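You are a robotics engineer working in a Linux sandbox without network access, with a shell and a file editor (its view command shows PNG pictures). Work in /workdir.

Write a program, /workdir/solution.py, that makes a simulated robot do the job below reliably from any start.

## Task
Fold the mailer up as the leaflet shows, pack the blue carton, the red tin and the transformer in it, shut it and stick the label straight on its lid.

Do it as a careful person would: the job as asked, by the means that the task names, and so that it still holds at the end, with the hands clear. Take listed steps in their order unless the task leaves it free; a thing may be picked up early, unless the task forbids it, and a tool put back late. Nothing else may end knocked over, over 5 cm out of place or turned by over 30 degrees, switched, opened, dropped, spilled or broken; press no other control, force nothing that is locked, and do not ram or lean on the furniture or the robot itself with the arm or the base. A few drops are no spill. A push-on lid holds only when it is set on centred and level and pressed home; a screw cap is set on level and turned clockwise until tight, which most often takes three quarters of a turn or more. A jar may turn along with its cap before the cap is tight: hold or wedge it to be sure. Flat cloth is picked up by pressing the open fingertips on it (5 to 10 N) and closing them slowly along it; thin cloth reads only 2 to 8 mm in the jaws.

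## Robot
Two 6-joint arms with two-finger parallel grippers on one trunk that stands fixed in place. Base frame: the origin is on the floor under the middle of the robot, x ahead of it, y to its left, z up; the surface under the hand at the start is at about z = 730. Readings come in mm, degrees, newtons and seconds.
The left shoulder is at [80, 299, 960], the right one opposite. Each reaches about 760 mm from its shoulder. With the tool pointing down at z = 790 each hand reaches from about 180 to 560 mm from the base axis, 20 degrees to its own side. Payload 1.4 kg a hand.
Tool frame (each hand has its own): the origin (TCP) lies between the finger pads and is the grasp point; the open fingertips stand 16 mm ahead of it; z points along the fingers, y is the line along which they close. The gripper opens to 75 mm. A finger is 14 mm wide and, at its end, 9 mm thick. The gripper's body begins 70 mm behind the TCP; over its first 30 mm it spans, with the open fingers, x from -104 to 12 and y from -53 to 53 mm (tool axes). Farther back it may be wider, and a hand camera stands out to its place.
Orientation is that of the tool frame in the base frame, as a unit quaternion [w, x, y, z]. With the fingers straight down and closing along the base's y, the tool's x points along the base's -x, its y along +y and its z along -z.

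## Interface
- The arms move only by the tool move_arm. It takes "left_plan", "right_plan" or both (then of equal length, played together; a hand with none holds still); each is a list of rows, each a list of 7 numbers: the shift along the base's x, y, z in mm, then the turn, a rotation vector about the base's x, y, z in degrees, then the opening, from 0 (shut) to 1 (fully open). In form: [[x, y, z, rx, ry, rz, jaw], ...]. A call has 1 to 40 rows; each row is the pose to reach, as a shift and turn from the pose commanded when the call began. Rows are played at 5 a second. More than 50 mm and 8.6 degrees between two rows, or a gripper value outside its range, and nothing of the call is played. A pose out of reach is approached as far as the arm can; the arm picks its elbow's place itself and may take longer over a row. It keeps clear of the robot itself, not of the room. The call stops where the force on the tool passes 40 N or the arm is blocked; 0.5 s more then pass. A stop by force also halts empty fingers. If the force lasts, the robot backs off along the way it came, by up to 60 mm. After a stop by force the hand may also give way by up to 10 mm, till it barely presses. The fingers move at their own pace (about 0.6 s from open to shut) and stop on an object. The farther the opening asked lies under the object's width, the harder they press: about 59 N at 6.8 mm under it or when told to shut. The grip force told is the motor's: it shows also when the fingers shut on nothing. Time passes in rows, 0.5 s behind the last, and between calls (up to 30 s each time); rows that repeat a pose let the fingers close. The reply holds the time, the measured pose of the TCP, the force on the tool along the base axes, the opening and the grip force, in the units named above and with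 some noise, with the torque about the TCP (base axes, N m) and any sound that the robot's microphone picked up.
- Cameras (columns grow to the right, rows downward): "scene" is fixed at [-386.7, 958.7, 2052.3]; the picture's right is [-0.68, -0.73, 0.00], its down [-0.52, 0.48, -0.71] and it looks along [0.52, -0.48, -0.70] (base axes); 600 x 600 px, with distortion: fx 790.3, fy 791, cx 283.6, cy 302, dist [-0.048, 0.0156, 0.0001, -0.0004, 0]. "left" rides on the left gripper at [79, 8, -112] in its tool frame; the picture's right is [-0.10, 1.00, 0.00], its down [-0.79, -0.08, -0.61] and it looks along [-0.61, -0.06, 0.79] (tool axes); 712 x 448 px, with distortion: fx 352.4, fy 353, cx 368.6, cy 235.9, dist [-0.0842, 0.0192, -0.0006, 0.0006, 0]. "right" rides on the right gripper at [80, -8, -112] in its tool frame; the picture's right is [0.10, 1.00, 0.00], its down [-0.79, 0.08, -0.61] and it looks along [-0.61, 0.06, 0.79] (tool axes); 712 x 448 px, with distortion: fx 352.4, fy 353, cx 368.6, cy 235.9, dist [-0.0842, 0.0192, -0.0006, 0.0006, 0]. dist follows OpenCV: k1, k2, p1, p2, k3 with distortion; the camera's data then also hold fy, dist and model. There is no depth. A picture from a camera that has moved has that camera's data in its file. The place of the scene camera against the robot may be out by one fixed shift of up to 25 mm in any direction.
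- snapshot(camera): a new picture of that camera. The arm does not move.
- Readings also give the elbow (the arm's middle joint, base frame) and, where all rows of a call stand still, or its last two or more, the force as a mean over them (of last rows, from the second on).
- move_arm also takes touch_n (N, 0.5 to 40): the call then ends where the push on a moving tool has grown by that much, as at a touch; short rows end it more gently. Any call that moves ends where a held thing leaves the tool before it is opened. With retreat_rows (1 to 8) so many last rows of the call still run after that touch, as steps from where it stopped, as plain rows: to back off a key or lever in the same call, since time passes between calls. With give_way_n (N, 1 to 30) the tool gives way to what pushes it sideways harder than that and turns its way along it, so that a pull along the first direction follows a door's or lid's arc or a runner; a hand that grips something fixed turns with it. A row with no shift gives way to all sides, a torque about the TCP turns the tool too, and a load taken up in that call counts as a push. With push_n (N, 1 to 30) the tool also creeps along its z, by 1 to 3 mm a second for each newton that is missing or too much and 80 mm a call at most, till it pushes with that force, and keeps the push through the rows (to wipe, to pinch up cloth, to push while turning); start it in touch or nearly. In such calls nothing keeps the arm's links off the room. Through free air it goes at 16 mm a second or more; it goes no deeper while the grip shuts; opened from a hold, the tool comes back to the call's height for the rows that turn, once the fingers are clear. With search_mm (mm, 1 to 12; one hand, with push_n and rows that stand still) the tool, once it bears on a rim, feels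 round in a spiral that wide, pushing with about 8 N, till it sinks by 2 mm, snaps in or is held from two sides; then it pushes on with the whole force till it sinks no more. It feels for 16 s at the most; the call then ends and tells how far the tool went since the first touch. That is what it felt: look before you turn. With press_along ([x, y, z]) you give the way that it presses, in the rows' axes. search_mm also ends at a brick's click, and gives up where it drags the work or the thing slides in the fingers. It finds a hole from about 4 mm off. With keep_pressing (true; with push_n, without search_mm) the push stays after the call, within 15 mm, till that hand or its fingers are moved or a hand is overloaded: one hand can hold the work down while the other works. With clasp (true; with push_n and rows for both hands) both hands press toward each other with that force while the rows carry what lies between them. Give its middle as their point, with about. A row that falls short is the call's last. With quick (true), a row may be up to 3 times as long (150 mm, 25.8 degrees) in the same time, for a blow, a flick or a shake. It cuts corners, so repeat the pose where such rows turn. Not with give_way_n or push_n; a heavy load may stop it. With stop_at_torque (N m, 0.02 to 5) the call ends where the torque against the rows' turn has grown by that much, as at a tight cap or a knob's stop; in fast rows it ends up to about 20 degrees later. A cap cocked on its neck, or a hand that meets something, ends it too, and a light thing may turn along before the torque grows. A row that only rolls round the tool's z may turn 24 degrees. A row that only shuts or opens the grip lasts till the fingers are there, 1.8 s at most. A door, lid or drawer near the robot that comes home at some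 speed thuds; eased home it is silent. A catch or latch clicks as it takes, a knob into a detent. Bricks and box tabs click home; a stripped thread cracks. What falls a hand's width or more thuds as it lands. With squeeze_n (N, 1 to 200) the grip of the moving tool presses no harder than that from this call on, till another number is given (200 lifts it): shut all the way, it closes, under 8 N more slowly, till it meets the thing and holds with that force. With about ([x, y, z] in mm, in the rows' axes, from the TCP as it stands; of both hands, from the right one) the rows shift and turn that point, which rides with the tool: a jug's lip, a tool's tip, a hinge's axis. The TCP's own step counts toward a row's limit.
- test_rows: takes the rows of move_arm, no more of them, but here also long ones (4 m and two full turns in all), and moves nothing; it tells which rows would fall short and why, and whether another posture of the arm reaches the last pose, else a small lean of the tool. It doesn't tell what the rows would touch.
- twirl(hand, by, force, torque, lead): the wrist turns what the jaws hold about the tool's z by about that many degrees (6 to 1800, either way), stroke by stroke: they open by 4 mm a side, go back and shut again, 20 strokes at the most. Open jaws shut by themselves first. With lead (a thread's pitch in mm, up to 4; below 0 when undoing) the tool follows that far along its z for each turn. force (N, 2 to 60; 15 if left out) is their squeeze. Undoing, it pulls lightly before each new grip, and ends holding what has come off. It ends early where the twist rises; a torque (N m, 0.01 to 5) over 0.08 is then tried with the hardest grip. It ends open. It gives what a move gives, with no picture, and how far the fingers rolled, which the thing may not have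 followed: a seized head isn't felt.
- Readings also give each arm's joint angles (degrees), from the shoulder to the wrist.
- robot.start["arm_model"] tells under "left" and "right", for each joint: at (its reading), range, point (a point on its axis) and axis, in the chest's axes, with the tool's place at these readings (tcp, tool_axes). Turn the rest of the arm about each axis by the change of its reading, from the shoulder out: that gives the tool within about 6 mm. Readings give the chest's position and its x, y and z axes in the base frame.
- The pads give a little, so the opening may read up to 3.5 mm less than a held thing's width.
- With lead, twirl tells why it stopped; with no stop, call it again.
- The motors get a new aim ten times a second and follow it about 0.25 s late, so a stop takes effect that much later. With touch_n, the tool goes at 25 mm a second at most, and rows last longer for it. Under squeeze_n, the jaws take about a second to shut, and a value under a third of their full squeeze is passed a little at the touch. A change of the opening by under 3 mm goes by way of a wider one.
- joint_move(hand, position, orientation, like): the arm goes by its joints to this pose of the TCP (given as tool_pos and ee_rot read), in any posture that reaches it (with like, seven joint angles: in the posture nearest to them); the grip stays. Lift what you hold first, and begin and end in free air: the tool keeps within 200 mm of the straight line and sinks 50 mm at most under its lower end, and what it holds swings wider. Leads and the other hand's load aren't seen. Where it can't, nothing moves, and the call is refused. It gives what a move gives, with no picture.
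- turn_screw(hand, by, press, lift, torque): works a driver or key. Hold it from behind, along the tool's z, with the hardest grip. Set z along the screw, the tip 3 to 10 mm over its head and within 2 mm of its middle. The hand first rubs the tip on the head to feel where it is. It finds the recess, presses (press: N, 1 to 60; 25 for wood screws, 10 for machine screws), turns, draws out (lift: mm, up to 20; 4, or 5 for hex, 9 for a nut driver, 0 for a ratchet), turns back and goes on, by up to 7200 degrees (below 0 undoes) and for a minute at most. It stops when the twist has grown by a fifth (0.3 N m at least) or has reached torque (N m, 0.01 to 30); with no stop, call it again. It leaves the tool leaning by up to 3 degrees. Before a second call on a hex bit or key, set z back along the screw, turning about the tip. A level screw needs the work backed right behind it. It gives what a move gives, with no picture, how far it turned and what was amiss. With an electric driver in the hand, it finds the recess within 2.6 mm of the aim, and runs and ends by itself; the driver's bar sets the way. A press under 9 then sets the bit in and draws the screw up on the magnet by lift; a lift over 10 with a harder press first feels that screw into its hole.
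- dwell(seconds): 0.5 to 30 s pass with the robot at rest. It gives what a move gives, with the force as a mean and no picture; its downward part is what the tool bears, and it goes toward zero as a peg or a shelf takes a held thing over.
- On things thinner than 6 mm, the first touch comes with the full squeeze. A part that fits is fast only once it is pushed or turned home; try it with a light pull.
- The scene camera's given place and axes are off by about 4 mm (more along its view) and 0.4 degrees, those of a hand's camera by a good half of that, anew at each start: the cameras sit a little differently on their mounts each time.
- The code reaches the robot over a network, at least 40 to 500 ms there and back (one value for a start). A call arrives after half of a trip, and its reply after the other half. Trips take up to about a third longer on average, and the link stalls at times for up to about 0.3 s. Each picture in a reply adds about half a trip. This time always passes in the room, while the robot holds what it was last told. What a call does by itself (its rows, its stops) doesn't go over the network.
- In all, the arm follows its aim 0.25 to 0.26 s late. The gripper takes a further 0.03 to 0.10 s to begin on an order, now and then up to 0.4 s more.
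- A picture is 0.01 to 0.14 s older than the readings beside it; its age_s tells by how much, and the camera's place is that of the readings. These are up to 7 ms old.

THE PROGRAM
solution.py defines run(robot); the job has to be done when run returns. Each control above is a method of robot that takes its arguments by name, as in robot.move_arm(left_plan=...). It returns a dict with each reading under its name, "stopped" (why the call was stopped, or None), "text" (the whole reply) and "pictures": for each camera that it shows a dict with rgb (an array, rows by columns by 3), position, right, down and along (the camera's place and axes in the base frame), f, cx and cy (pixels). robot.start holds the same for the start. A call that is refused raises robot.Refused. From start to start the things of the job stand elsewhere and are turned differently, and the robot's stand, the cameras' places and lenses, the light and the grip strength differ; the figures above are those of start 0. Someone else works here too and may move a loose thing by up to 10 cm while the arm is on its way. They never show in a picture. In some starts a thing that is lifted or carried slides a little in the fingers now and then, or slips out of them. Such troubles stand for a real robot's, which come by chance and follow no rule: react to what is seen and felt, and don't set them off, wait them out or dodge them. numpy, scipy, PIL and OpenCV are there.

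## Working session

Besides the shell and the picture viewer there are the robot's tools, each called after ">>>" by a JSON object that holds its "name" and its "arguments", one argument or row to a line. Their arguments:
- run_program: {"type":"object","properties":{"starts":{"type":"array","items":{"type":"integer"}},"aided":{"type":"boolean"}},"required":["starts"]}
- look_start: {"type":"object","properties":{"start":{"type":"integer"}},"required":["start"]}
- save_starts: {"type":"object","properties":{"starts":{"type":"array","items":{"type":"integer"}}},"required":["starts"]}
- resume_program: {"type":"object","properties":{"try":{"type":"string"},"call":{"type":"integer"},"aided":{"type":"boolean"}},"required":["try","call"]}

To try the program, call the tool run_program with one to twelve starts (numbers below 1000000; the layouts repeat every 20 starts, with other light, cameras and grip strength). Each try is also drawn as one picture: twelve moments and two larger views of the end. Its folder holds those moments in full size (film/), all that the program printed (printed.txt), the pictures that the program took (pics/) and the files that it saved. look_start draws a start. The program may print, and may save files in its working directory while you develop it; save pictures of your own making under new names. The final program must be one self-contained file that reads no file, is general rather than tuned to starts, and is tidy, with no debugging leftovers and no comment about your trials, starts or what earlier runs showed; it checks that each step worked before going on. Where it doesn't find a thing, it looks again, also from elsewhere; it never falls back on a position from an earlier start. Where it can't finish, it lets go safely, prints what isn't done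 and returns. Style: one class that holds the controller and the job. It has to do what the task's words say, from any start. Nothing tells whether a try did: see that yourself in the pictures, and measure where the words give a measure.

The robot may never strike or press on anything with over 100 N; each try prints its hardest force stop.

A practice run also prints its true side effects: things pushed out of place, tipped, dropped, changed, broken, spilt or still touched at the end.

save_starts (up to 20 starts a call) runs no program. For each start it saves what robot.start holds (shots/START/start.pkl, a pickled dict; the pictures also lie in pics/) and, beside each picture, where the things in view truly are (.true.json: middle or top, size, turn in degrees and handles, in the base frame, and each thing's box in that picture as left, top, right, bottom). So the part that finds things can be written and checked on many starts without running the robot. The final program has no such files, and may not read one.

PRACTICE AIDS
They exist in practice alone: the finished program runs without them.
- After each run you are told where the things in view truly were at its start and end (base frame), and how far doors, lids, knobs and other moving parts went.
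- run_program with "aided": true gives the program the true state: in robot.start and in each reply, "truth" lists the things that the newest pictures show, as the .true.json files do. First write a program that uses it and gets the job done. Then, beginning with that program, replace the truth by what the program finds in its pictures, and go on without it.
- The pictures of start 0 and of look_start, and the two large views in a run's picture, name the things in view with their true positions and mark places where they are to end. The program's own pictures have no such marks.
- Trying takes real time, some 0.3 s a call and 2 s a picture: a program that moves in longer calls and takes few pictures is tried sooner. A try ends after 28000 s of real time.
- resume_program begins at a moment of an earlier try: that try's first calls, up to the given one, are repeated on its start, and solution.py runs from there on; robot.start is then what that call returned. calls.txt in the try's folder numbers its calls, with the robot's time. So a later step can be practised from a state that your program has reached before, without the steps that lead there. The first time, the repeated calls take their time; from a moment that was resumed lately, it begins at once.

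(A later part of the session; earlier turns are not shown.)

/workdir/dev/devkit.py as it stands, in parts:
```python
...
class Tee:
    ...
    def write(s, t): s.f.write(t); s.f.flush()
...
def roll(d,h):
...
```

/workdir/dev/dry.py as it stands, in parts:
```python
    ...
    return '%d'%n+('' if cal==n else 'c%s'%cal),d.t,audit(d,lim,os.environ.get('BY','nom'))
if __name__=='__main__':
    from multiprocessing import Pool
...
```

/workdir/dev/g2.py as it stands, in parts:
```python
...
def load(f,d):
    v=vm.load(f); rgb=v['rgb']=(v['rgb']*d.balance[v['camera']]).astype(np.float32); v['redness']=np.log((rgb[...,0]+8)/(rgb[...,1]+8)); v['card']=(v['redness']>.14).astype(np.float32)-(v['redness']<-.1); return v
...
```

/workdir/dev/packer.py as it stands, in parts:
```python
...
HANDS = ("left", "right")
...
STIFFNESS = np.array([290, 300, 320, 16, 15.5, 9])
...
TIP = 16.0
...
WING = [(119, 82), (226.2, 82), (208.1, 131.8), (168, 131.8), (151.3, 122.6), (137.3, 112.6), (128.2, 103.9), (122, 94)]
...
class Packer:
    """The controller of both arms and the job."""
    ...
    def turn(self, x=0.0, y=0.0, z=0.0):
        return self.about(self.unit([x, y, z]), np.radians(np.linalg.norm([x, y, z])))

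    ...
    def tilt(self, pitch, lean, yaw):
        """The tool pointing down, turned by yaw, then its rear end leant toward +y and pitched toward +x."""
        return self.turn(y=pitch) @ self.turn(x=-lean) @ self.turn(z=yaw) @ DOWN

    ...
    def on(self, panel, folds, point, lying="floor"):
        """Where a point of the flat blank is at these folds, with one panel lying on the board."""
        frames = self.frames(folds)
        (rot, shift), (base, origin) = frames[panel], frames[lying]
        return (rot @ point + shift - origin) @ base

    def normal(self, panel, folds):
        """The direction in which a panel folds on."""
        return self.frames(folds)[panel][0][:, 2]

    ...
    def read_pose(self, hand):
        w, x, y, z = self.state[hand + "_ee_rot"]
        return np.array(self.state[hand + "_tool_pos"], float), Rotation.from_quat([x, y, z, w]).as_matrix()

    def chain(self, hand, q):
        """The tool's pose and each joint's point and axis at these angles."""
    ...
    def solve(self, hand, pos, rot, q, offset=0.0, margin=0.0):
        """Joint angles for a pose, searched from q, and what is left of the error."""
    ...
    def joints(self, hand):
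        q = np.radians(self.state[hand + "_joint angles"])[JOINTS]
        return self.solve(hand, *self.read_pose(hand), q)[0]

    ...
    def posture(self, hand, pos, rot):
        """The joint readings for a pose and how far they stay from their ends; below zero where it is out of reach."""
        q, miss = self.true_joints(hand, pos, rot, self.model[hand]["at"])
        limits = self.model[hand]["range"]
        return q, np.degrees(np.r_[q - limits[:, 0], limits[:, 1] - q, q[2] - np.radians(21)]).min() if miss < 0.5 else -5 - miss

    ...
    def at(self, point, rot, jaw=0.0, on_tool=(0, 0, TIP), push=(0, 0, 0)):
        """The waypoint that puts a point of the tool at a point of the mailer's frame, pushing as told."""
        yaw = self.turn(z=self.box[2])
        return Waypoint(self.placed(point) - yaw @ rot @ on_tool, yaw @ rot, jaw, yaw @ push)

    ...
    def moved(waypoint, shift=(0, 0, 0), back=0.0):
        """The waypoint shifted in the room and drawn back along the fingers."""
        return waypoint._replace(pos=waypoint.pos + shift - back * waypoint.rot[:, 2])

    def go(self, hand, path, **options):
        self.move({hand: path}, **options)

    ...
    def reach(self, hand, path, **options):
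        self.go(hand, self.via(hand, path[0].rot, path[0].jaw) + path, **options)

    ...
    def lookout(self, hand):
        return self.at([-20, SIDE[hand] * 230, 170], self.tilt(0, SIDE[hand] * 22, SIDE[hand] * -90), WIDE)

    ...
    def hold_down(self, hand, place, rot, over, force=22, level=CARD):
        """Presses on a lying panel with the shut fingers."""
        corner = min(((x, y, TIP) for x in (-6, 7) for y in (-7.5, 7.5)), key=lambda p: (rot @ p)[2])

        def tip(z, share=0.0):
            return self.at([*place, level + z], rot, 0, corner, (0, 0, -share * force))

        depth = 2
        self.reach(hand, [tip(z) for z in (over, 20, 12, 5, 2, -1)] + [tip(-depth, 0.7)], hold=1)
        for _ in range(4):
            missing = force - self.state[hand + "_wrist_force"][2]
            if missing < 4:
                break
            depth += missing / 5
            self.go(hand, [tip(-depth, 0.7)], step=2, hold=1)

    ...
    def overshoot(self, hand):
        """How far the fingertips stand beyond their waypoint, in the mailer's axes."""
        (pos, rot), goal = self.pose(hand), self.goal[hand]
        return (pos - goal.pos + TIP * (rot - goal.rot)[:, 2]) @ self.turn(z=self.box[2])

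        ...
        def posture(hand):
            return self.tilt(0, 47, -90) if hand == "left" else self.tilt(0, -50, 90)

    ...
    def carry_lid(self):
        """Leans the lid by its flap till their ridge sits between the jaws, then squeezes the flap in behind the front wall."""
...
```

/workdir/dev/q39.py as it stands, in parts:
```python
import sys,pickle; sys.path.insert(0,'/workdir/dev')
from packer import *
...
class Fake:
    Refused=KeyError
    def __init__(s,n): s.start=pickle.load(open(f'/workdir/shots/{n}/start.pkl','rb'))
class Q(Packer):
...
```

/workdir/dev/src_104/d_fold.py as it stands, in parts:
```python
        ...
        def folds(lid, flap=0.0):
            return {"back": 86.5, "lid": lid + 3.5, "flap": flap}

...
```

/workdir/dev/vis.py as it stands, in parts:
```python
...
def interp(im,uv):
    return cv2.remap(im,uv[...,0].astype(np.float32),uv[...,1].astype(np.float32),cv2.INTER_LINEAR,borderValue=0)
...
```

```bash
cd /workdir; python3 - <<'E'
import json,glob
for f in glob.glob('shots/19/pics/000_scene.true.json'):
    for t in json.load(open(f))['things']:
        if t['name'] in('mailer','blue carton','red tin','transformer','mailer lid','mailer tuck flap'): print({k:v for k,v in t.items() if k!='box'})
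E
grep -h "bend_flap" runs/106_start2[0135]/log.txt runs/106_start35/log.txt | grep "flap=" | cut -c1-110 | awk '{print}' | head -50
```

```text
{'name': 'mailer', 'centre': [372.0, 172.0, 742.0], 'size': [186.0, 118.0, 3.0], 'yaw': -90.0, 'tilt': 0, 'foot_top_z': [741.0, 744.0]}
{'name': 'blue carton', 'centre': [612.0, 353.0, 752.0], 'size': [56.0, 56.0, 22.0], 'yaw': -47.0, 'tilt': 0, 'foot_top_z': [741.0, 763.0]}
{'name': 'red tin', 'centre': [491.0, 373.0, 751.0], 'size': [50.0, 50.0, 20.0], 'yaw': 141.0, 'tilt': 0, 'foot_top_z': [741.0, 761.0]}
{'name': 'transformer', 'centre': [393.0, 452.0, 752.0], 'size': [44.0, 34.0, 22.0], 'yaw': 134.0, 'tilt': 0, 'foot_top_z': [741.0, 763.0]}
#348 bend_flap:15 flap=2.8 r e(1,-1,1) F(3,2,1) w1.9
#349 bend_flap:19 M(385,175,742) y4 t0 flap=74.6 r e(2,-1,3) F(-0,-0,1) w1.8
#350 bend_flap:20 lid=3.8 flap=73 r e(-1,1,4) F(-1,-1,5) w60.5
#351 bend_flap:21 lid=2.4 flap=106 r e(-4,1,-5) F(-1,0,5) w60.5
#352 bend_flap:26 flap=110
#353 bend_flap:28 lid=1.3 flap=62.6 r e(-1,1,-1) F(2,3,-1) w60.3
#370 bend_flap:19 M(361,123,742) y2 t0 lid=1.1 flap=73 blue(388,165,755 y92 t0) r e(2,-0,4) F(-1,0,2) w2.2
#371 bend_flap:20 lid=3.4 flap=70.4 r e(0,1,4) F(-0,-0,4) w60.5
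#372 bend_flap:21 lid=1.9 flap=104 r e(-3,1,-4) F(-2,-0,6) w60.4
#373 bend_flap:26 flap=108
#374 bend_flap:28 flap=61.6 r e(-1,0,-1) F(1,3,-1) w60.1
#359 bend_flap:15 flap=3.1 r e(1,1,-1) F(2,1,3) w1.4
#360 bend_flap:19 M(427,54,742) y4 t0 flap=75.6 blue(445,94,755 y-89 t0) red (452,18,754 y153 t0) tran(402,24,
#361 bend_flap:20 lid=4.9 flap=70 r e(2,0,6) F(-0,0,5) w60.1
#362 bend_flap:21 lid=2.5 flap=98.6 r e(-4,1,-7) F(-0,0,4) w60.2
#363 bend_flap:25 flap=105 r e(-3,1,-3) F(-2,-1,5) w60.2
#364 bend_flap:26 lid=3.9 flap=108
#365 bend_flap:28 lid=1.4 flap=61.8 r e(-0,0,0) F(0,1,1) w59.8
#385 bend_flap:19 M(366,159,742) y3 t0 flap=76.1 r e(-0,1,2) F(-1,-1,2) w1.7
#386 bend_flap:20 lid=5.1 flap=70.3 r e(-0,2,5) F(-1,0,5) w60.3
#387 bend_flap:21 lid=1.7 flap=77.4 r e(-9,-1,-17) F(-1,-2,7) w60.9
#388 bend_flap:25 flap=90.7 r e(-7,-0,-12) F(-1,-1,6) w60.9
#389 bend_flap:25 lid=3.4 flap=101 r e(-5,1,-8) F(-0,1,6) w60.9
#390 bend_flap:25 flap=109 r e(-3,1,-4) F(-0,-1,7) w60.9
#391 bend_flap:26 M(366,159,743) y3 t0 lid=-4.4 flap=131
#392 bend_flap:28 M(366,159,742) y3 t0 lid=-0.1 flap=70.6 r e(-1,-0,-2) F(2,3,-0) w60.0
#389 bend_flap:19 M(363,67,742) y4 t0 lid=-1.7 flap=76.7 r e(1,-0,3) F(-1,-1,3) w1.9
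#390 bend_flap:20 lid=5.9 flap=69 r e(1,2,7) F(-1,-1,4) w60.2
#391 bend_flap:21 lid=3.9 flap=66.5 r e(-9,-0,-16) F(-0,-0,5) w60.8
#393 bend_flap:25 M(364,67,742) y4 t0 flap=68.2 r e(-8,0,-15) F(-2,-1,9) w60.8
#394 bend_flap:25 flap=70.5 r e(-8,1,-14) F(-2,1,8) w60.8
#395 bend_flap:25 flap=74.6 r e(-8,1,-12) F(0,1,8) w60.8
#396 bend_flap:25 flap=85.3 r e(-7,1,-9) F(-1,-1,9) w60.8
#397 bend_flap:25 lid=5.4 flap=108 r e(-4,2,-2) F(-1,1,7) w60.8
#398 bend_flap:26 lid=-0.5 flap=137
#399 bend_flap:28 lid=0.4 flap=77.6 r e(-1,-0,-1) F(2,2,-1) w60.2
```

```bash
mkdir -p /workdir/dev/mj; cd /workdir; cat > dev/mj/sim.py <<'E'
"""own rough model of the right arm and the lid, for trying lid motions offline"""
import sys,pickle; sys.path.insert(0,'/workdir/dev')
from packer import *
import mujoco
np.set_printoptions(precision=1,suppress=True,linewidth=190)
def v(a): return ' '.join('%.6f'%x for x in np.ravel(a))
def quat(R): return v(np.roll(Rotation.from_matrix(R).as_quat(),1))
class World:
    Refused=KeyError
    def __init__(s,n,box,off=(0,0,0),k=5.4,rest=62,lidrest=0,fr=1.,mu=.75,mass=.4,mub=.75,B=86.5,F=85,muc=.5,jawlag=.07):
        s.start=pickle.load(open(f'/workdir/shots/{n}/start.pkl','rb')); s.P=P=Packer(s); s.k=k; s.jawlag=jawlag
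        FR=np.array([1.0,1.0,.8,.12,.12,.08])*fr
        arms='';act=''
        for h in HANDS:
            m=P.model[h]; x=''
            for i in range(6):
                x+=f'<body><inertial pos="{v(m["point"][i]/1000)}" mass=".3" diaginertia=".001 .001 .001"/><joint name="{h}{i}" pos="{v(m["point"][i]/1000)}" axis="{v(m["axis"][i])}" damping="{STIFFNESS[i]*.06}" armature=".02" frictionloss="{FR[i]}" solimpfriction=".999 .9999 .001" solreffriction=".004 1"/>'
                act+=f'<position joint="{h}{i}" kp="{STIFFNESS[i]}"/>'
            x+=f'<body name="{h}" pos="{v(m["tcp"]/1000)}" quat="{quat(m["axes"])}"><inertial pos="0 0 -.08" mass=".2" diaginertia=".001 .001 .001"/>'
            for sd in(1,-1):
                x+=f'<body><joint name="{h}f{sd}" type="slide" axis="0 {sd} 0" damping="150" armature=".3"/><geom class="f" type="mesh" mesh="f{sd}"/></body>'
                act+=f'<position joint="{h}f{sd}" kp="17000" forcerange="-59 59"/>'
            arms+=x+'</body>'*7
        def fm(sd): return v(np.array([(x,sd*y,z) for z,xs,ys in((16,(-6,6),(0,7)),(14,(-7,7),(0,9)),(-6,(-22,7),(0,12)),(-30,(-49,6),(0,18))) for x in xs for y in ys])/1000)
        def wm(sd): return v(np.array([(-(y-82),sd*82+t,x-117.5) for x,y in WING for t in(-1.3,1.3)])/1000)
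        b=np.array([*box[:2],741.])+off
        def G(lo,hi,m=.005,c='c'): return f'<geom class="{c}" type="box" pos="{v(np.add(lo,hi)/2000)}" size="{v(np.abs(np.subtract(hi,lo))/2000)}" mass="{m}"/>'
        J='type="hinge" axis="0 -1 0" armature="2e-5" damping=".004"'
        xml=f'''<mujoco><compiler angle="radian"/><option timestep=".002" integrator="implicitfast" cone="elliptic" impratio="10" gravity="0 0 -9.81" noslip_iterations="3"/>
<default><geom solref=".005 1" solimp=".95 .99 .001"/><default class="f"><geom contype="1" conaffinity="6" friction="{mu} .001 .001" priority="1" mass=".02"/></default>
<default class="c"><geom contype="2" conaffinity="13" friction="{muc} .001 .001"/></default><default class="l"><geom contype="4" conaffinity="3" friction="{muc} .001 .001"/></default></default>
<asset><mesh name="f1" vertex="{fm(1)}"/><mesh name="f-1" vertex="{fm(-1)}"/></asset>
<worldbody><geom type="plane" size="2 2 .1" pos="0 0 {b[2]/1000}" contype="8" conaffinity="2" friction="{mub} .001 .001" priority="1"/>
{arms.replace('<body','<body gravcomp="1"')}
<body name="box" pos="{v(b/1000)}" quat="{quat(P.turn(z=box[2]))}"><freejoint/>{G((-59,-93,0),(59,93,2.6),mass)}{G((-57,84,3),(57,94,60))}{G((-57,-84,3),(57,-94,60))}
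<body pos="-.059 0 .0013"><joint name="front" {J} stiffness="1" springref="{np.radians(90-F)}" range="-.02 {np.radians(9)}"/>{G((-1.3,-90,2),(1.3,90,58.5))}</body>
<body pos=".059 0 .0013"><joint name="back" {J} stiffness=".4" springref="{np.radians(B-90)}" range="{np.radians(-6)} {np.radians(1.3)}" solreflimit=".005 1"/>{G((-1.3,-90,2),(1.3,90,57))}
<body pos="0 0 .0585"><joint name="lid" {J} stiffness="{k*.0573*1.05}"/>{G((-1.3,-82,2),(1.3,82,114.5),.015,'l')}
<body pos="0 0 .1145"><joint name="flap" {J} stiffness="{k*.0573}"/>{G((-1.3,-78,0),(1.3,78,52),.004,'l')}</body></body></body></body>
</worldbody><actuator>{act}</actuator></mujoco>'''
        s.m=mujoco.MjModel.from_xml_string(xml); s.d=mujoco.MjData(s.m); s.b0=b; s.yaw=box[2]
        s.rest=dict(lid=lidrest+90-B,flap=rest); s.a={n:s.m.joint(n).qposadr[0] for n in('front','back','lid','flap')}
        for n,a in dict(front=90-F,back=B-90,**s.rest).items(): s.d.qpos[s.a[n]]=np.radians(a)
        s.cmd={}; s.q={}; s.jaw={}; s.t=0; s.peak=0
    def put(s,h,pos,rot,jaw):
        i=HANDS.index(h)*8; q=s.P.posture(h,pos,rot)[0]; s.q[h]=q; s.cmd[h]=pos,rot; s.jaw[h]=jaw
        s.d.qpos[i:i+8]=s.d.ctrl[i:i+8]=np.r_[q-s.P.model[h]['at'],jaw/2000,jaw/2000]
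    def ang(s,n): return np.degrees(s.d.qpos[s.a[n]])
    def step(s,dt=.02):
        for n in s.rest:
            a=s.ang(n); r=s.rest[n]
            r=max(r,.56*a-4 if n=='flap' else .6*a-10); r+=max(0,(.58*a-.5 if n=='flap' else .66*a-8)-r)*dt/4; s.rest[n]=r
            s.m.qpos_spring[s.a[n]]=np.radians(r)
        mujoco.mj_step(s.m,s.d,int(dt/.002)); s.t+=dt
    def state(s):
        r=dict(text='',stopped=None,clock=s.t)
        for k,h in enumerate(HANDS):
            q=s.d.qpos[8*k:8*k+6]+s.P.model[h]['at']; p,R=s.P.chain(h,q)[:2]
            r.update({h+'_tool_pos':p,h+'_ee_rot':np.roll(Rotation.from_matrix(R).as_quat(),1),h+'_joint angles':np.degrees(np.insert(q,2,0)),h+'_width':s.d.qpos[8*k+6:8*k+8].sum()*1000,h+'_wrist_force':s.force(h)})
        return r
    def force(s,h):
        mujoco.mj_rnePostConstraint(s.m,s.d); b=s.m.body(h).id
        return s.d.cfrc_ext[b+1][3:]+s.d.cfrc_ext[b+2][3:]
    def run(s,T,Q,Jw):
        for t in np.arange(0,T,.02):
            for h in Q:
                i=HANDS.index(h)*8; ts=np.arange(len(Q[h]))*.2
                s.d.ctrl[i:i+6]=[np.interp(t-.19,ts,c) for c in (np.array(Q[h])-s.P.model[h]['at']).T]
                w=Jw[h][min(len(ts)-1,max(0,int(np.ceil((t-s.jawlag)/.2))))]/2000; s.d.ctrl[i+6:i+8]+=np.clip(w-s.d.ctrl[i+6],-.00125,.00125)
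            s.step()
    def move_arm(s,**k):
        Q={};Jw={}
        for h in HANDS:
            if h+'_plan' in k:
                p0,R0=s.cmd[h]; Q[h]=[s.q[h]]; Jw[h]=[s.jaw[h]]
                for r in k[h+'_plan']:
                    s.cmd[h]=p0+r[:3],s.P.turn(*r[3:6])@R0; s.q[h]=s.P.solve(h,*s.cmd[h],s.q[h])[0]; s.jaw[h]=r[6]*75; Q[h].append(s.q[h]); Jw[h].append(s.jaw[h]); n=len(Q[h])
        s.run(n*.2+.5,Q,Jw); return s.state()
    def dwell(s,seconds): s.run(seconds,{},{}); return s.state()
    def shift(s):
        b=s.d.body('box'); R=b.xmat.reshape(3,3)
        return np.r_[b.xpos[:2]*1000-s.b0[:2],np.degrees(np.arctan2(R[1,0],R[0,0]))-s.yaw]
    def info(s,h='right'):
        out=[]; b=s.d.body(h); R=b.xmat.reshape(3,3); w=s.state()[h+'_width']; p=b.xpos*1000
        for name,sd,z0 in(('lid',-1,114.5),('flap',1,0)):
            g=s.d.body(s.m.joint(name).bodyid[0]); q=(p+R@[7,sd*w/2,16]-g.xpos*1000)@g.xmat.reshape(3,3); out+=[abs(q[2]-z0),q[0]-1.3]
        return 'th%.0f B%.0f f%.0f | lid d%.0f c%.1f flap r%.0f c%.1f | box %s F %s w%.1f'%(s.ang('back')+s.ang('lid'),90+s.ang('back'),s.ang('flap'),*out,s.shift().round(),s.force(h),w)
BOX={0:(372,174,3),2:(345,65,-3),3:(427,54,4),1:(361,123,2)}
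class Sim(Packer):
    verbose=True
    def __init__(s,n=0,lidrest=-2,**k):
        w=World(n,BOX[n],lidrest=lidrest,**k); super().__init__(w); s.box=np.array(BOX[n],float); s.home=s.box.copy(); s.trace=[]
        s.folds.update(front=85,back=86.5,lid=lidrest+3.5,flap=65)
        for h in HANDS:
            g=s.lookout(h); w.put(h,*g[:3]); s.command[h]=g[:2]
        s.state=w.dwell(.3)
    def move(s,paths,**o):
        super().move(paths,**o); w=s.robot
        s.trace.append((w.ang('back')+w.ang('lid'),w.ang('flap'),*w.shift()))
        if s.verbose: print('  ',w.info(),'over',s.overshoot('right').round() if s.goal['right'] else '')
    def settle(s,*a,**k):
        v,s.verbose=s.verbose,False; r=super().settle(*a,**k); s.verbose=v; return r
    def inside(s):
        w=s.robot; g=w.d.body(w.m.joint('flap').bodyid[0]); b=w.d.body('box'); p=((g.xpos+g.xmat.reshape(3,3)@[0,0,.052])-b.xpos)@b.xmat.reshape(3,3)*1000
        return p[0]>-62 and p[2]<57
if __name__=='__main__':
    import time; t=time.time()
    for rest in(62,78):
        s=Sim(0,rest=rest); s.carry_lid(); print(s.inside(),time.time()-t)
E
python3 dev/mj/sim.py
```

```text
   th-2 B86 f62 | lid d4 c21.3 flap r30 c13.3 | box [0. 0. 0.] F [0. 0. 0.] w48.0 over [-1. -2.  1.]
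   th17 B90 f80 | lid d31 c-0.4 flap r31 c-0.9 | box [-0.  0.  0.] F [-0.9 -0.6  4.8] w48.3 over [-7. -1. -0.]
   th35 B91 f73 | lid d31 c-0.5 flap r28 c-0.9 | box [-0. -0. -0.] F [-1.1  0.9  3.3] w48.2 over [-9. -1. -3.]
   th52 B91 f71 | lid d31 c-0.6 flap r27 c-0.8 | box [ 0. -0. -0.] F [-0.7  1.3  2.1] w48.1 over [-9. -2. -7.]
   th67 B91 f76 | lid d26 c1.2 flap r21 c-0.9 | box [-0. -0.  0.] F [-2.9 -0.1  2.3] w38.8 over [-15.  -3. -12.]
   th77 B91 f76 | lid d25 c1.5 flap r21 c-0.9 | box [-0. -0.  0.] F [-3.1 -0.1  1.9] w38.8 over [-14.  -3. -14.]
   th85 B91 f74 | lid d24 c2.1 flap r21 c-1.0 | box [ 0.  0. -0.] F [-3.3 -0.8  2.4] w38.8 over [-12.  -2. -14.]
   th81 B92 f62 | lid d35 c-0.8 flap r26 c15.2 | box [ 0.  0. -0.] F [1.4 0.  2.2] w64.1 over [ 2. -2. -4.]
False 1.3877758979797363
   th-2 B86 f78 | lid d4 c21.4 flap r24 c21.0 | box [0. 0. 0.] F [0. 0. 0.] w48.0 over [-1. -2.  1.]
   th15 B91 f89 | lid d34 c-0.4 flap r32 c-0.8 | box [-0.  0. -0.] F [-0.3 -0.4  3.6] w48.2 over [-5. -2. -3.]
   th34 B91 f84 | lid d35 c-0.5 flap r28 c-0.7 | box [ 0. -0. -0.] F [0.1 1.3 2.2] w48.1 over [-6. -2. -5.]
   th50 B91 f82 | lid d34 c-0.6 flap r28 c-0.6 | box [ 0. -0. -0.] F [0.8 1.6 1.4] w48.1 over [-5. -3. -8.]
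   th65 B91 f89 | lid d29 c0.9 flap r22 c-0.7 | box [-0. -0. -0.] F [-1.9 -0.3  2.1] w38.8 over [-12.  -4. -11.]
   th75 B91 f85 | lid d27 c1.1 flap r22 c-0.8 | box [ 0.  0. -0.] F [-2.3 -0.4  2. ] w38.8 over [-11.  -3. -13.]
   th81 B91 f87 | lid d26 c-0.6 flap r26 c-0.9 | box [ 0.  0. -0.] F [-2.3 -0.   2.4] w38.9 over [ -9.  -1. -11.]
   th79 B92 f76 | lid d36 c-0.8 flap r23 c18.4 | box [ 0.  0. -0.] F [ 1.4 -0.3  2.9] w64.1 over [ 3. -1. -2.]
False 2.534870147705078
```

```bash
cd /workdir; cat > dev/mj/t1.py <<'E'
from sim import *
for kw in (dict(k=3.5),dict(k=2.7),dict(k=3.5,mu=1.,fr=1.5),dict(k=3.5,rest=78,mu=1.,fr=1.5)):
    print(kw); s=Sim(0,**kw); s.carry_lid(); print(s.inside())
E
cd dev/mj; python3 t1.py | grep -v "^   th-"
```

```text
{'k': 3.5}
   th18 B88 f82 | lid d32 c-0.4 flap r30 c-0.9 | box [-0.  0.  0.] F [-0.8 -0.3  3.8] w48.2 over [-7. -2. -3.]
   th37 B91 f76 | lid d33 c-0.5 flap r26 c-0.8 | box [-0.  0. -0.] F [-1.   1.1  2.3] w48.2 over [-10.  -2.  -6.]
   th54 B91 f70 | lid d32 c-0.6 flap r25 c-0.8 | box [-0. -0.  0.] F [-0.5  1.   1.3] w48.1 over [-10.  -4. -10.]
   th68 B89 f76 | lid d26 c1.9 flap r20 c-0.8 | box [-0. -0.  0.] F [-2.  -0.2  1.5] w38.8 over [-13.  -5. -13.]
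   th78 B90 f75 | lid d26 c2.2 flap r20 c-0.9 | box [ 0.  0. -0.] F [-2.6 -0.6  1.7] w38.8 over [-12.  -4. -15.]
   th86 B91 f76 | lid d25 c2.3 flap r21 c-0.9 | box [ 0.  0. -0.] F [-3.  -0.8  2. ] w38.8 over [-11.  -4. -15.]
   th83 B91 f61 | lid d34 c-0.9 flap r24 c17.2 | box [ 0.  0. -0.] F [1.5 0.  1.5] w64.1 over [ 1. -4. -7.]
False
{'k': 2.7}
   th19 B87 f83 | lid d33 c-0.4 flap r30 c-0.8 | box [-0.  0.  0.] F [-0.7 -0.1  3.2] w48.2 over [-6. -2. -4.]
   th38 B90 f76 | lid d34 c-0.5 flap r26 c-0.8 | box [-0. -0.  0.] F [-0.8  1.2  1.7] w48.1 over [-9. -3. -7.]
   th55 B91 f70 | lid d33 c-0.6 flap r24 c-0.7 | box [-0. -0.  0.] F [-0.4  0.8  1. ] w48.1 over [-10.  -5. -12.]
   th69 B88 f76 | lid d26 c2.0 flap r20 c-0.8 | box [-0. -0.  0.] F [-1.6 -0.2  1.2] w38.8 over [-12.  -5. -14.]
   th78 B89 f74 | lid d25 c2.5 flap r20 c-0.9 | box [ 0.  0. -0.] F [-2.4 -0.7  1.6] w38.8 over [-11.  -5. -16.]
   th86 B91 f78 | lid d26 c2.1 flap r21 c-0.9 | box [ 0.  0. -0.] F [-2.8 -0.7  1.8] w38.8 over [-10.  -4. -15.]
   th83 B91 f60 | lid d34 c-0.9 flap r25 c17.4 | box [ 0.  0. -0.] F [ 1.4 -0.1  1.5] w64.1 over [ 1. -4. -8.]
False
{'k': 3.5, 'mu': 1.0, 'fr': 1.5}
   th17 B88 f83 | lid d32 c-0.4 flap r31 c-0.9 | box [-0.  0.  0.] F [-0.7 -0.7  4.4] w48.2 over [-6. -3. -2.]
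   th37 B91 f74 | lid d32 c-0.6 flap r26 c-0.8 | box [-0.  0.  0.] F [-1.1  1.1  2.7] w48.1 over [-10.  -2.  -5.]
   th54 B91 f70 | lid d32 c-0.6 flap r25 c-0.8 | box [-0. -0. -0.] F [-0.6  1.2  1.5] w48.1 over [-10.  -3. -10.]
   th68 B89 f76 | lid d26 c2.0 flap r20 c-0.9 | box [-0. -0.  0.] F [-2.   0.1  1.5] w38.8 over [-13.  -4. -12.]
   th78 B90 f75 | lid d26 c2.3 flap r20 c-0.9 | box [-0. -0.  0.] F [-2.5 -0.4  1.6] w38.8 over [-12.  -4. -15.]
   th86 B91 f75 | lid d25 c2.6 flap r20 c-0.9 | box [ 0.  0. -0.] F [-2.9 -0.9  2. ] w38.8 over [-11.  -4. -15.]
   th83 B91 f61 | lid d34 c-0.9 flap r25 c16.9 | box [ 1.  1. -0.] F [ 1.3 -0.4  1.8] w64.1 over [ 1. -4. -8.]
False
{'k': 3.5, 'rest': 78, 'mu': 1.0, 'fr': 1.5}
   th15 B91 f91 | lid d35 c-0.4 flap r32 c-0.8 | box [-0.  0.  0.] F [-0.3 -0.7  3.5] w48.1 over [-5. -3. -4.]
   th35 B91 f84 | lid d36 c-0.5 flap r27 c-0.6 | box [-0. -0. -0.] F [-0.1  1.5  1.6] w48.1 over [-7. -3. -7.]
   th53 B91 f80 | lid d35 c-0.6 flap r25 c-0.6 | box [ 0. -0. -0.] F [0.6 1.2 0.9] w48.1 over [ -6.  -5. -11.]
   th67 B91 f90 | lid d30 c1.6 flap r20 c-0.7 | box [-0. -0. -0.] F [-1.5 -0.4  1.4] w38.8 over [-11.  -6. -13.]
   th77 B91 f84 | lid d28 c1.7 flap r20 c-0.8 | box [ 0.  0. -0.] F [-2.1 -0.6  1.5] w38.8 over [-11.  -5. -15.]
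   th84 B91 f85 | lid d27 c1.1 flap r23 c-0.8 | box [ 0.  0. -0.] F [-2.3 -0.4  1.8] w38.8 over [ -9.  -3. -13.]
   th81 B92 f72 | lid d36 c-0.9 flap r22 c18.9 | box [ 0.  0. -0.] F [ 1.2 -1.1  2.6] w64.1 over [ 2. -3. -6.]
False
```

```bash
cd /workdir/dev/mj; python3 - <<'E'
t=open('sim.py').read()
old=t[t.index("        for n in s.rest:\n"):t.index("        mujoco.mj_step")]
t=t.replace(old,'''        for n in s.rest:
            s.top[n]=a=max(s.top[n],s.ang(n)); r=s.rest[n]=max(s.rest[n],.61*a-4 if n=='flap' else .6*a-10)
            s.m.qpos_spring[s.a[n]]=np.radians(r); s.m.jnt_stiffness[s.m.joint(n).id]=s.My*(1+s.hard*(a-100)/100)*(1.05 if n=='lid' else 1)/max(a-r,17)*.0573
''').replace("k=5.4,","k=5.4,My=250,hard=0.,").replace("s.k=k;","s.k=k; s.My=My; s.hard=hard; s.top=dict(flap=(rest+4)/.61,lid=(lidrest+90-B+10)/.6);")
open('sim.py','w').write(t)
E
cat > t1.py <<'E'
from sim import *
for kw in (dict(My=250),dict(My=200),dict(My=250,mu=1.,fr=1.5),dict(My=250,rest=78)):
    print(kw); s=Sim(0,**kw); s.carry_lid(); print(s.inside())
E
python3 t1.py | grep -v "^   th-"
```

```text
{'My': 250}
   th15 B91 f84 | lid d31 c-0.4 flap r32 c-1.0 | box [-0.  0.  0.] F [-0.2 -0.1  4.4] w48.2 over [-6. -1. -1.]
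   th31 B92 f82 | lid d31 c-0.5 flap r31 c-0.9 | box [ 0. -0. -0.] F [ 0.1 -0.9  4.9] w48.4 over [-4. -1. -0.]
   th48 B92 f78 | lid d31 c-0.6 flap r30 c-0.9 | box [ 0. -0. -0.] F [0.2 1.2 3. ] w48.4 over [-5. -1. -4.]
   th64 B91 f80 | lid d25 c0.0 flap r24 c-1.0 | box [ 0. -0. -0.] F [-3.  -0.1  2.9] w38.8 over [-15.  -1. -10.]
   th75 B91 f79 | lid d25 c0.2 flap r24 c-0.9 | box [ 0. -0. -0.] F [-3.2  0.1  2.3] w38.8 over [-13.  -1. -12.]
   th84 B91 f76 | lid d24 c0.6 flap r24 c-1.0 | box [ 0.  0. -0.] F [-3.5 -0.6  2.5] w38.8 over [-12.  -1. -13.]
   th80 B92 f62 | lid d35 c-0.8 flap r27 c14.1 | box [ 0.  0. -0.] F [ 1.3 -0.1  2.6] w64.1 over [ 2. -2. -3.]
False
{'My': 200}
   th15 B91 f86 | lid d32 c-0.4 flap r32 c-0.9 | box [-0.  0.  0.] F [-0.2  0.1  4. ] w48.2 over [-6. -2. -2.]
   th32 B91 f82 | lid d32 c-0.5 flap r30 c-0.9 | box [ 0. -0. -0.] F [0.  0.1 3.9] w48.4 over [-5. -1. -2.]
   th49 B91 f79 | lid d32 c-0.6 flap r29 c-0.8 | box [-0. -0. -0.] F [0.4 2.  2.2] w48.4 over [-6. -1. -5.]
   th65 B91 f81 | lid d26 c0.5 flap r23 c-0.9 | box [-0. -0.  0.] F [-2.7  0.2  2.4] w38.8 over [-14.  -2. -10.]
   th75 B91 f79 | lid d25 c0.7 flap r23 c-0.9 | box [-0. -0.  0.] F [-2.8  0.4  1.8] w38.8 over [-13.  -2. -13.]
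   th84 B91 f77 | lid d24 c1.1 flap r23 c-1.0 | box [ 0.  0. -0.] F [-3.3 -0.5  2.2] w38.8 over [-12.  -2. -14.]
   th81 B92 f62 | lid d35 c-0.9 flap r25 c15.5 | box [ 0.  0. -0.] F [ 1.4 -0.   2. ] w64.1 over [ 2. -3. -5.]
False
{'My': 250, 'mu': 1.0, 'fr': 1.5}
   th15 B91 f84 | lid d32 c-0.4 flap r32 c-1.0 | box [-0.  0.  0.] F [-0.2  0.2  4.5] w48.2 over [-6. -2. -1.]
   th30 B92 f83 | lid d32 c-0.6 flap r32 c-1.0 | box [ 0. -0. -0.] F [ 0.3 -1.3  5.4] w48.5 over [-3. -1.  0.]
   th48 B92 f78 | lid d32 c-0.6 flap r30 c-0.9 | box [ 0. -0. -0.] F [0.  0.5 3.7] w48.5 over [-5. -1. -4.]
   th63 B91 f83 | lid d26 c-0.6 flap r25 c-1.0 | box [-0. -0.  0.] F [-2.7 -0.3  2.9] w39.0 over [-14.  -2.  -9.]
   th74 B91 f81 | lid d26 c-0.6 flap r25 c-0.9 | box [-0. -0.  0.] F [-2.9 -0.2  2.4] w38.9 over [-13.  -2. -12.]
   th83 B91 f76 | lid d24 c-0.5 flap r24 c-1.0 | box [ 0.  0. -0.] F [-3.6 -0.7  2.4] w38.8 over [-12.  -2. -14.]
   th81 B92 f62 | lid d34 c-0.9 flap r26 c15.7 | box [ 0.  0. -0.] F [ 0.9 -0.8  2.8] w64.1 over [ 1. -2. -5.]
False
{'My': 250, 'rest': 78}
   th12 B91 f93 | lid d33 c-0.4 flap r34 c-0.8 | box [-0.  0. -0.] F [ 0.6 -1.   4.1] w48.2 over [-1. -2. -2.]
   th28 B92 f90 | lid d34 c-0.5 flap r33 c-0.7 | box [-0.  0. -0.] F [ 1.1 -0.9  4.4] w48.2 over [ 0. -2. -1.]
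   th46 B92 f87 | lid d34 c-0.6 flap r31 c-0.7 | box [-0.  0. -0.] F [1.1 1.  2.9] w48.2 over [-2. -1. -3.]
   th62 B91 f93 | lid d29 c-0.4 flap r25 c-0.7 | box [-0. -0.  0.] F [-1.6 -0.1  2.7] w38.7 over [-10.  -2.  -8.]
   th64 B91 f98 | lid d28 c-0.5 flap r30 c-1.0 | box [ 0.  0. -0.] F [-3.2 -3.7  7.2] w39.0 over [-5.  1.  1.]
   th71 B91 f100 | lid d27 c-0.5 flap r32 c-0.8 | box [-0.  0.  0.] F [-1.6  2.4  3.2] w39.2 over [-5.  5.  3.]
   th74 B92 f95 | lid d37 c-0.8 flap r22 c22.4 | box [0. 0. 0.] F [1.6 0.1 4. ] w64.1 over [6. 1. 3.]
False
```

```bash
cd /workdir/dev/mj; cat > t2.py <<'E'
from sim import *
class A(Sim):
    def old(self):
        def posture(pitch): return self.turn(z=-5 - self.box[2]) @ self.tilt(-pitch, -66, 90)
        def folds(lid, flap=0.0): return {"back": 86.5, "lid": lid + 3.5, "flap": flap}
        def ridge(lid, flap, gap, on_flap=0.0, on_lid=0.0):
            shape = folds(lid, flap)
            return self.at(self.on("flap", shape, (271, -25, 0)), posture(max(-30, lid - 90 + flap / 2)), gap, (7, gap / 2, TIP),
                           on_flap * self.normal("flap", shape) + on_lid * self.normal("lid", shape))
        def pressed(lid, pitch, gap, force):
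            return self.at(self.on("lid", folds(lid), (193, -25, 0)), posture(pitch), gap, (7, -gap / 2, TIP), force * self.normal("lid", folds(lid)))
        rest = self.folds["back"] + self.folds["lid"] - 90
        self.reach("right", [self.moved(ridge(rest, 38, 70), [0, -80, 30]), ridge(rest, 38, 70), ridge(rest, 52, 70)], hold=1)
        self.go("right", [ridge(lid, flap, 70, force) for lid, flap, force in (
            (rest + 2, 66, 0.5), (rest + 7, 78, 1.8), (10, 90, 3), (14, 101, 4), (17, 109, 4.7))], step=10, hold=1)
        self.go("right", [ridge(18, 110, 56, 4.5), ridge(19, 111, 45, 3.5, 0.5), ridge(20, 112, 45, 2.5, 1)], hold=2)
        self.go("right", [ridge(lid, 112, 45, 2.5, min(2.5, lid / 18)) for lid in (28, 36, 44, 52, 58)], step=10, hold=1)
        self.go("right", [ridge(lid, 112, 45, 2.5, 2.5) for lid in (63, 68)], step=10, hold=1)
        self.go("right", [pressed(72, 27, 45, 3), pressed(75, 14, 52, 3), pressed(77, 4, 66, 3)], hold=1)
for kw in (dict(My=220),dict(My=220,mub=.5)):
    print(kw); s=A(0,**kw); s.old(); print(s.inside())
E
python3 t2.py; cd /workdir; for s in 21 23 26 28 32 33 35 37; do echo "== $s"; sed -n '/== step 9/,$p' runs/104_start$s/log.txt | grep "shut_lid" | sed -n '2,6p' | sed 's/blue([^)]*)//; s/red ([^)]*)//; s/tran([^)]*)//' | cut -c1-140; done
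```

```text
{'My': 220}
   th-2 B86 f62 | lid d9 c30.0 flap r38 c5.9 | box [0. 0. 0.] F [0. 0. 0.] w70.0 over [ 0. -2. -1.]
   th14 B91 f110 | lid d52 c18.8 flap r40 c-0.9 | box [ 0. -0.  0.] F [-1.9 -2.   5.3] w70.2 over [-0. -2.  1.]
   th17 B91 f113 | lid d40 c-0.2 flap r40 c-0.8 | box [ 0. -0. -0.] F [-0.6 -2.7  4.3] w45.4 over [-0. -2.  1.]
   th58 B90 f114 | lid d41 c-0.5 flap r40 c-0.8 | box [ 0.  0. -0.] F [-3.3 -3.9  4.8] w45.5 over [-1. -1. -0.]
   th68 B88 f114 | lid d41 c-0.5 flap r40 c-0.7 | box [0. 0. 0.] F [-3.4 -3.6  4. ] w45.6 over [ 0. -2. -1.]
   th72 B91 f93 | lid d50 c-0.8 flap r26 c9.3 | box [ 1.  1. -0.] F [ 1.5 -2.5  4.3] w66.1 over [ 8. -1.  1.]
False
{'My': 220, 'mub': 0.5}
   th-2 B86 f62 | lid d9 c30.0 flap r38 c5.9 | box [0. 0. 0.] F [0. 0. 0.] w70.0 over [ 0. -2. -1.]
   th14 B91 f110 | lid d52 c18.8 flap r40 c-0.9 | box [ 0. -0.  0.] F [-1.9 -2.2  5.4] w70.2 over [-0. -2.  1.]
   th17 B91 f113 | lid d40 c-0.2 flap r40 c-0.8 | box [ 0.  0. -0.] F [-0.6 -3.1  4.4] w45.4 over [-0. -2.  1.]
   th57 B91 f113 | lid d40 c-0.4 flap r40 c-0.8 | box [ 1.  2. -0.] F [-3.  -2.6  4.4] w45.5 over [-2.  0.  1.]
   th67 B91 f113 | lid d40 c-0.5 flap r40 c-0.8 | box [2. 3. 0.] F [-2.7 -1.3  3.2] w45.6 over [-1.  1.  1.]
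   th70 B91 f92 | lid d45 c-0.8 flap r29 c13.6 | box [ 5.  7. -1.] F [ 1.  -2.3  5.3] w66.1 over [8. 1. 5.]
False
== 21
#405 shut_lid:19 lid=15.4 flap=114 r e(-5,2,3) F(2,0,4) w70.0
#406 shut_lid:21 M(364,117,743) y0 t0 B=90.3 lid=13 flap=122 r e(-6,2,2) F(4,2,1) w45.7
#407 shut_lid:22 M(364,117,742) y0 t0 B=91.3 lid=50.6 flap=123 r e(-3,1,-1) F(-0,-2,3) w45.3
#408 shut_lid:23 lid=61.4 r e(-2,2,-1) F(-1,-0,3) w45.5
#409 shut_lid:24 M(364,118,742) y0 t0 lid=69.9 flap=99.5 r e(-7,1,-0) F(2,-1,3) w66.2
== 23
#376 shut_lid:19 lid=13.8 flap=113 r e(-6,1,3) F(3,0,2) w70.1
#377 shut_lid:21 M(416,58,743) y0 t0 B=86.6 lid=7.5 flap=128    r e(-6,3,5) F(3,-0,-0) w45.7
#378 shut_lid:22 M(416,58,742) y0 t0 B=91.3 lid=36.1 flap=130 r e(-5,-0,-6) F(1,-2,3) w45.2
#379 shut_lid:23 lid=45.5 r e(-6,-0,-8) F(1,-1,4) w45.3
#380 shut_lid:24 lid=30.8 flap=98.8 r e(-24,0,-14) F(2,-5,6) w66.8
== 26
#417 shut_lid:19 lid=14.8 flap=113 r e(-7,1,1) F(3,1,2) w70.0
#418 shut_lid:21 M(345,51,743) y2 t0 B=90.6 lid=9.1 flap=127    r e(-8,2,3) F(4,-1,-0) w42.5
#419 shut_lid:22 M(345,51,742) y2 t0 lid=47 flap=126 r e(-4,0,-3) F(-1,-2,4) w45.0
#420 shut_lid:23 lid=58.7 flap=127 r e(-3,1,-2) F(1,-1,4) w45.0
#421 shut_lid:24 M(346,51,742) y2 t0 lid=65.4 flap=99.4 r e(-9,0,-2) F(1,-0,3) w65.8
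== 28
#389 shut_lid:19 lid=15.7 flap=111 r e(-5,2,1) F(3,0,2) w69.9
#390 shut_lid:21 M(361,53,742) y2 t0 B=91 lid=7.6 flap=123    r e(-5,2,2) F(1,-1,3) w44.8
#391 shut_lid:22 lid=46 flap=126 r e(-2,-0,-3) F(0,-1,4) w45.3
#392 shut_lid:23 lid=57.5 flap=128 r e(-2,-0,-2) F(-1,-0,4) w45.3
#393 shut_lid:24 M(361,54,742) y2 t0 lid=64.3 flap=89.9 r e(-6,-0,-2) F(-0,0,3) w66.7
== 32
#385 shut_lid:19 lid=16.6 flap=113 r e(-4,2,1) F(2,1,3) w70.1
#386 shut_lid:21 B=89.2 lid=14.3 flap=122 r e(-6,1,2) F(4,0,1) w45.3
#387 shut_lid:22 B=91.3 lid=51.1 flap=123 r e(-2,2,-1) F(-0,-1,4) w45.3
#388 shut_lid:23 lid=62.8 flap=124 r e(-3,2,-0) F(-0,-1,5) w45.3
#389 shut_lid:24 M(371,164,742) y4 t0 lid=70 flap=99.3    r e(-7,0,-0) F(0,-2,3) w66.0
== 33
#411 shut_lid:19 lid=13.5 flap=116 r e(-5,2,4) F(3,2,2) w69.8
#413 shut_lid:21 M(368,117,742) y-2 t0 lid=0.6 flap=131    r e(-5,3,6) F(2,-1,0) w43.1
#414 shut_lid:22 M(365,119,743) y-2 t1 B=87.5 lid=35.6 flap=123    r e(-3,-3,-10) F(-7,-6,12) w46.6
#415 shut_lid:23 M(366,120,751) y-3 t8 lid=54.1    r e(-5,-5,-13) F(-4,-6,10) w46.6
#416 shut_lid:24 M(371,124,742) y-3 t0 B=91.3 lid=26.2 flap=97.1    r e(-23,-4,-18) F(4,-3,4) w64.0
== 35
#446 shut_lid:19 lid=12.8 flap=113 r e(-5,3,3) F(2,1,2) w69.8
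#447 shut_lid:21 M(329,83,743) y-7 t1 lid=-11.8 flap=89.9    r e(-4,5,8) F(3,1,0) w49.2
#448 shut_lid:22 M(333,83,762) y-7 t19 lid=48.1 flap=88.1 wR=87.6    r e(-10,-2,-13) F(-2,-4,10) w49.2
#449 shut_lid:23 M(335,86,758) y-8 t15 B=84.5 lid=56.1 flap=86.8 wR=88.6    r e(-7,-5,-21) F(-6,-6,13) w48.5
#450 shut_lid:24 M(337,87,742) y-7 t0 lid=29.4 flap=67.1 wR=86.3    r e(-19,-3,-14) F(0,-4,7) w66.2
== 37
```

```bash
cd /workdir/dev/mj; sed -i "s/My=250,hard=0.,/My=250,Mf=150,hard=0.,/; s/s.My=My;/s.My=dict(lid=My,flap=Mf);/; s/=s.My\*(1+s.hard\*(a-100)\/100)\*(1.05 if n=='lid' else 1)/=s.My[n]*(1+s.hard*(a-100)\/100)/" sim.py; sed -i '/^for kw/,$d' t2.py; cat > t3.py <<'E'
from t2 import *
for kw in (dict(My=220,Mf=150),dict(My=220,Mf=100),dict(My=160,Mf=100,mass=.25,mub=.6)):
    print(kw); s=A(0,**kw); s.old(); print(s.inside()); s=A(0,**kw); s.carry_lid(); print(s.inside())
E
python3 t3.py | grep -v "^   th-"
```

```text
{'My': 220, 'Mf': 150}
   th13 B91 f116 | lid d55 c21.2 flap r40 c-0.7 | box [-0.  0. -0.] F [-1.1 -0.9  3.9] w70.1 over [ 3. -3. -2.]
   th17 B91 f117 | lid d41 c-0.2 flap r41 c-0.7 | box [-0.  0. -0.] F [-0.2 -1.7  3.2] w45.2 over [ 1. -2. -1.]
   th56 B91 f118 | lid d43 c-0.4 flap r41 c-0.6 | box [ 0.  0. -0.] F [-2.1 -2.2  3.7] w45.3 over [ 0. -1.  0.]
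   th67 B91 f118 | lid d43 c-0.5 flap r41 c-0.6 | box [ 0.  0. -0.] F [-2.9 -2.5  3.5] w45.3 over [ 0. -1. -0.]
   th72 B91 f95 | lid d49 c-0.8 flap r26 c10.7 | box [ 0.  0. -0.] F [ 1.2 -2.   4.3] w66.1 over [ 7. -0.  1.]
False
   th15 B91 f89 | lid d34 c-0.4 flap r32 c-0.9 | box [-0.  0.  0.] F [-0.   0.4  3.2] w48.2 over [-5. -2. -3.]
   th30 B92 f87 | lid d34 c-0.5 flap r31 c-0.8 | box [ 0. -0. -0.] F [0.7 0.2 3.5] w48.4 over [-2. -1. -2.]
   th48 B92 f84 | lid d34 c-0.6 flap r30 c-0.8 | box [ 0. -0. -0.] F [1.1 2.2 1.9] w48.4 over [-3. -1. -5.]
   th64 B91 f85 | lid d27 c-0.1 flap r24 c-0.8 | box [ 0. -0. -0.] F [-2.3  0.1  2.4] w38.8 over [-13.  -2. -10.]
   th74 B91 f83 | lid d26 c0.0 flap r24 c-0.9 | box [ 0. -0. -0.] F [-2.6  0.2  2. ] w38.8 over [-12.  -2. -12.]
   th83 B91 f80 | lid d25 c0.3 flap r24 c-0.9 | box [ 0.  0. -0.] F [-3.1 -0.5  2.2] w38.8 over [-11.  -2. -14.]
   th81 B92 f62 | lid d35 c-0.9 flap r26 c15.0 | box [ 0.  0. -0.] F [ 1.4 -0.2  2.2] w64.1 over [ 2. -3. -5.]
False
{'My': 220, 'Mf': 100}
   th13 B91 f121 | lid d56 c23.1 flap r40 c-0.6 | box [-0.  0. -0.] F [-0.5 -0.2  3. ] w70.1 over [ 6. -3. -3.]
   th14 B91 f123 | lid d45 c-0.2 flap r46 c-0.5 | box [ 0. -0. -0.] F [ 1.2 -0.3  1. ] w45.3 over [ 5. -4. -4.]
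   th53 B91 f124 | lid d46 c-0.4 flap r46 c-0.5 | box [-0.  0. -0.] F [-0.5 -2.5  3.5] w45.3 over [ 5. -3.  1.]
   th64 B91 f124 | lid d47 c-0.4 flap r45 c-0.5 | box [ 0.  0. -0.] F [-1.2 -2.4  3.3] w45.3 over [ 5. -3.  1.]
   th72 B92 f96 | lid d51 c-0.8 flap r26 c9.7 | box [-0.  0. -0.] F [ 2.1 -1.4  3.5] w66.2 over [ 8. -1.  0.]
False
   th15 B91 f93 | lid d36 c-0.4 flap r32 c-0.7 | box [0. 0. 0.] F [0.2 0.7 2.4] w48.1 over [-4. -2. -5.]
   th30 B92 f92 | lid d36 c-0.5 flap r32 c-0.7 | box [ 0. -0. -0.] F [1.3 0.5 2.8] w48.3 over [-0. -2. -4.]
   th47 B92 f89 | lid d35 c-0.6 flap r30 c-0.7 | box [ 0. -0. -0.] F [1.8 2.1 1.5] w48.4 over [-1. -2. -5.]
   th63 B91 f91 | lid d29 c-0.5 flap r25 c-0.7 | box [ 0. -0. -0.] F [-1.7 -0.1  2.3] w38.8 over [-11.  -3. -10.]
   th74 B91 f86 | lid d27 c-0.6 flap r25 c-0.8 | box [ 0. -0. -0.] F [-2.5 -0.4  2.2] w38.8 over [-11.  -3. -12.]
   th82 B91 f85 | lid d26 c-0.6 flap r25 c-0.9 | box [ 0.  0. -0.] F [-2.5 -0.4  2.4] w38.9 over [-10.  -2. -13.]
   th81 B92 f62 | lid d36 c-0.9 flap r26 c14.4 | box [ 0.  0. -0.] F [ 1.5 -0.2  2.3] w64.1 over [ 2. -3. -5.]
False
{'My': 160, 'Mf': 100, 'mass': 0.25, 'mub': 0.6}
   th14 B91 f121 | lid d57 c22.6 flap r40 c-0.6 | box [ 0. -0.  0.] F [-0.7  0.   2.8] w70.1 over [ 5. -3. -4.]
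   th16 B91 f121 | lid d44 c-0.2 flap r43 c-0.5 | box [-0.  0.  0.] F [ 0.4 -0.9  1.7] w45.2 over [ 3. -3. -3.]
   th56 B91 f121 | lid d45 c-0.4 flap r43 c-0.5 | box [0. 0. 0.] F [-0.8 -1.7  2.8] w45.3 over [ 3. -3. -1.]
   th66 B91 f122 | lid d46 c-0.5 flap r43 c-0.5 | box [0. 0. 0.] F [-1.4 -1.8  2.6] w45.3 over [ 3. -3. -1.]
   th74 B92 f96 | lid d51 c-0.8 flap r24 c10.4 | box [ 0.  2. -0.] F [ 2.8 -0.3  2.3] w66.2 over [ 8. -2. -1.]
True
   th15 B91 f92 | lid d36 c-0.4 flap r32 c-0.8 | box [-0.  0.  0.] F [0.  0.5 2.5] w48.1 over [-5. -2. -5.]
   th32 B91 f89 | lid d36 c-0.5 flap r30 c-0.7 | box [ 0. -0. -0.] F [0.7 1.4 2.1] w48.3 over [-3. -2. -5.]
   th51 B91 f81 | lid d34 c-0.6 flap r28 c-0.7 | box [ 0. -0. -0.] F [0.6 1.5 1.5] w48.2 over [-5. -3. -8.]
   th66 B91 f87 | lid d29 c1.0 flap r22 c-0.8 | box [-0. -0. -0.] F [-1.9 -0.   1.8] w38.8 over [-12.  -4. -12.]
   th76 B91 f82 | lid d27 c1.1 flap r22 c-0.9 | box [-0. -0. -0.] F [-2.5 -0.3  1.7] w38.8 over [-12.  -4. -14.]
   th84 B91 f81 | lid d26 c0.9 flap r23 c-0.9 | box [ 0.  0. -0.] F [-2.8 -0.5  1.9] w38.8 over [-10.  -3. -14.]
   th83 B92 f62 | lid d34 c-0.9 flap r25 c17.1 | box [ 1.  1. -0.] F [ 1.5 -0.1  1.6] w64.1 over [ 1. -4. -7.]
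False
```

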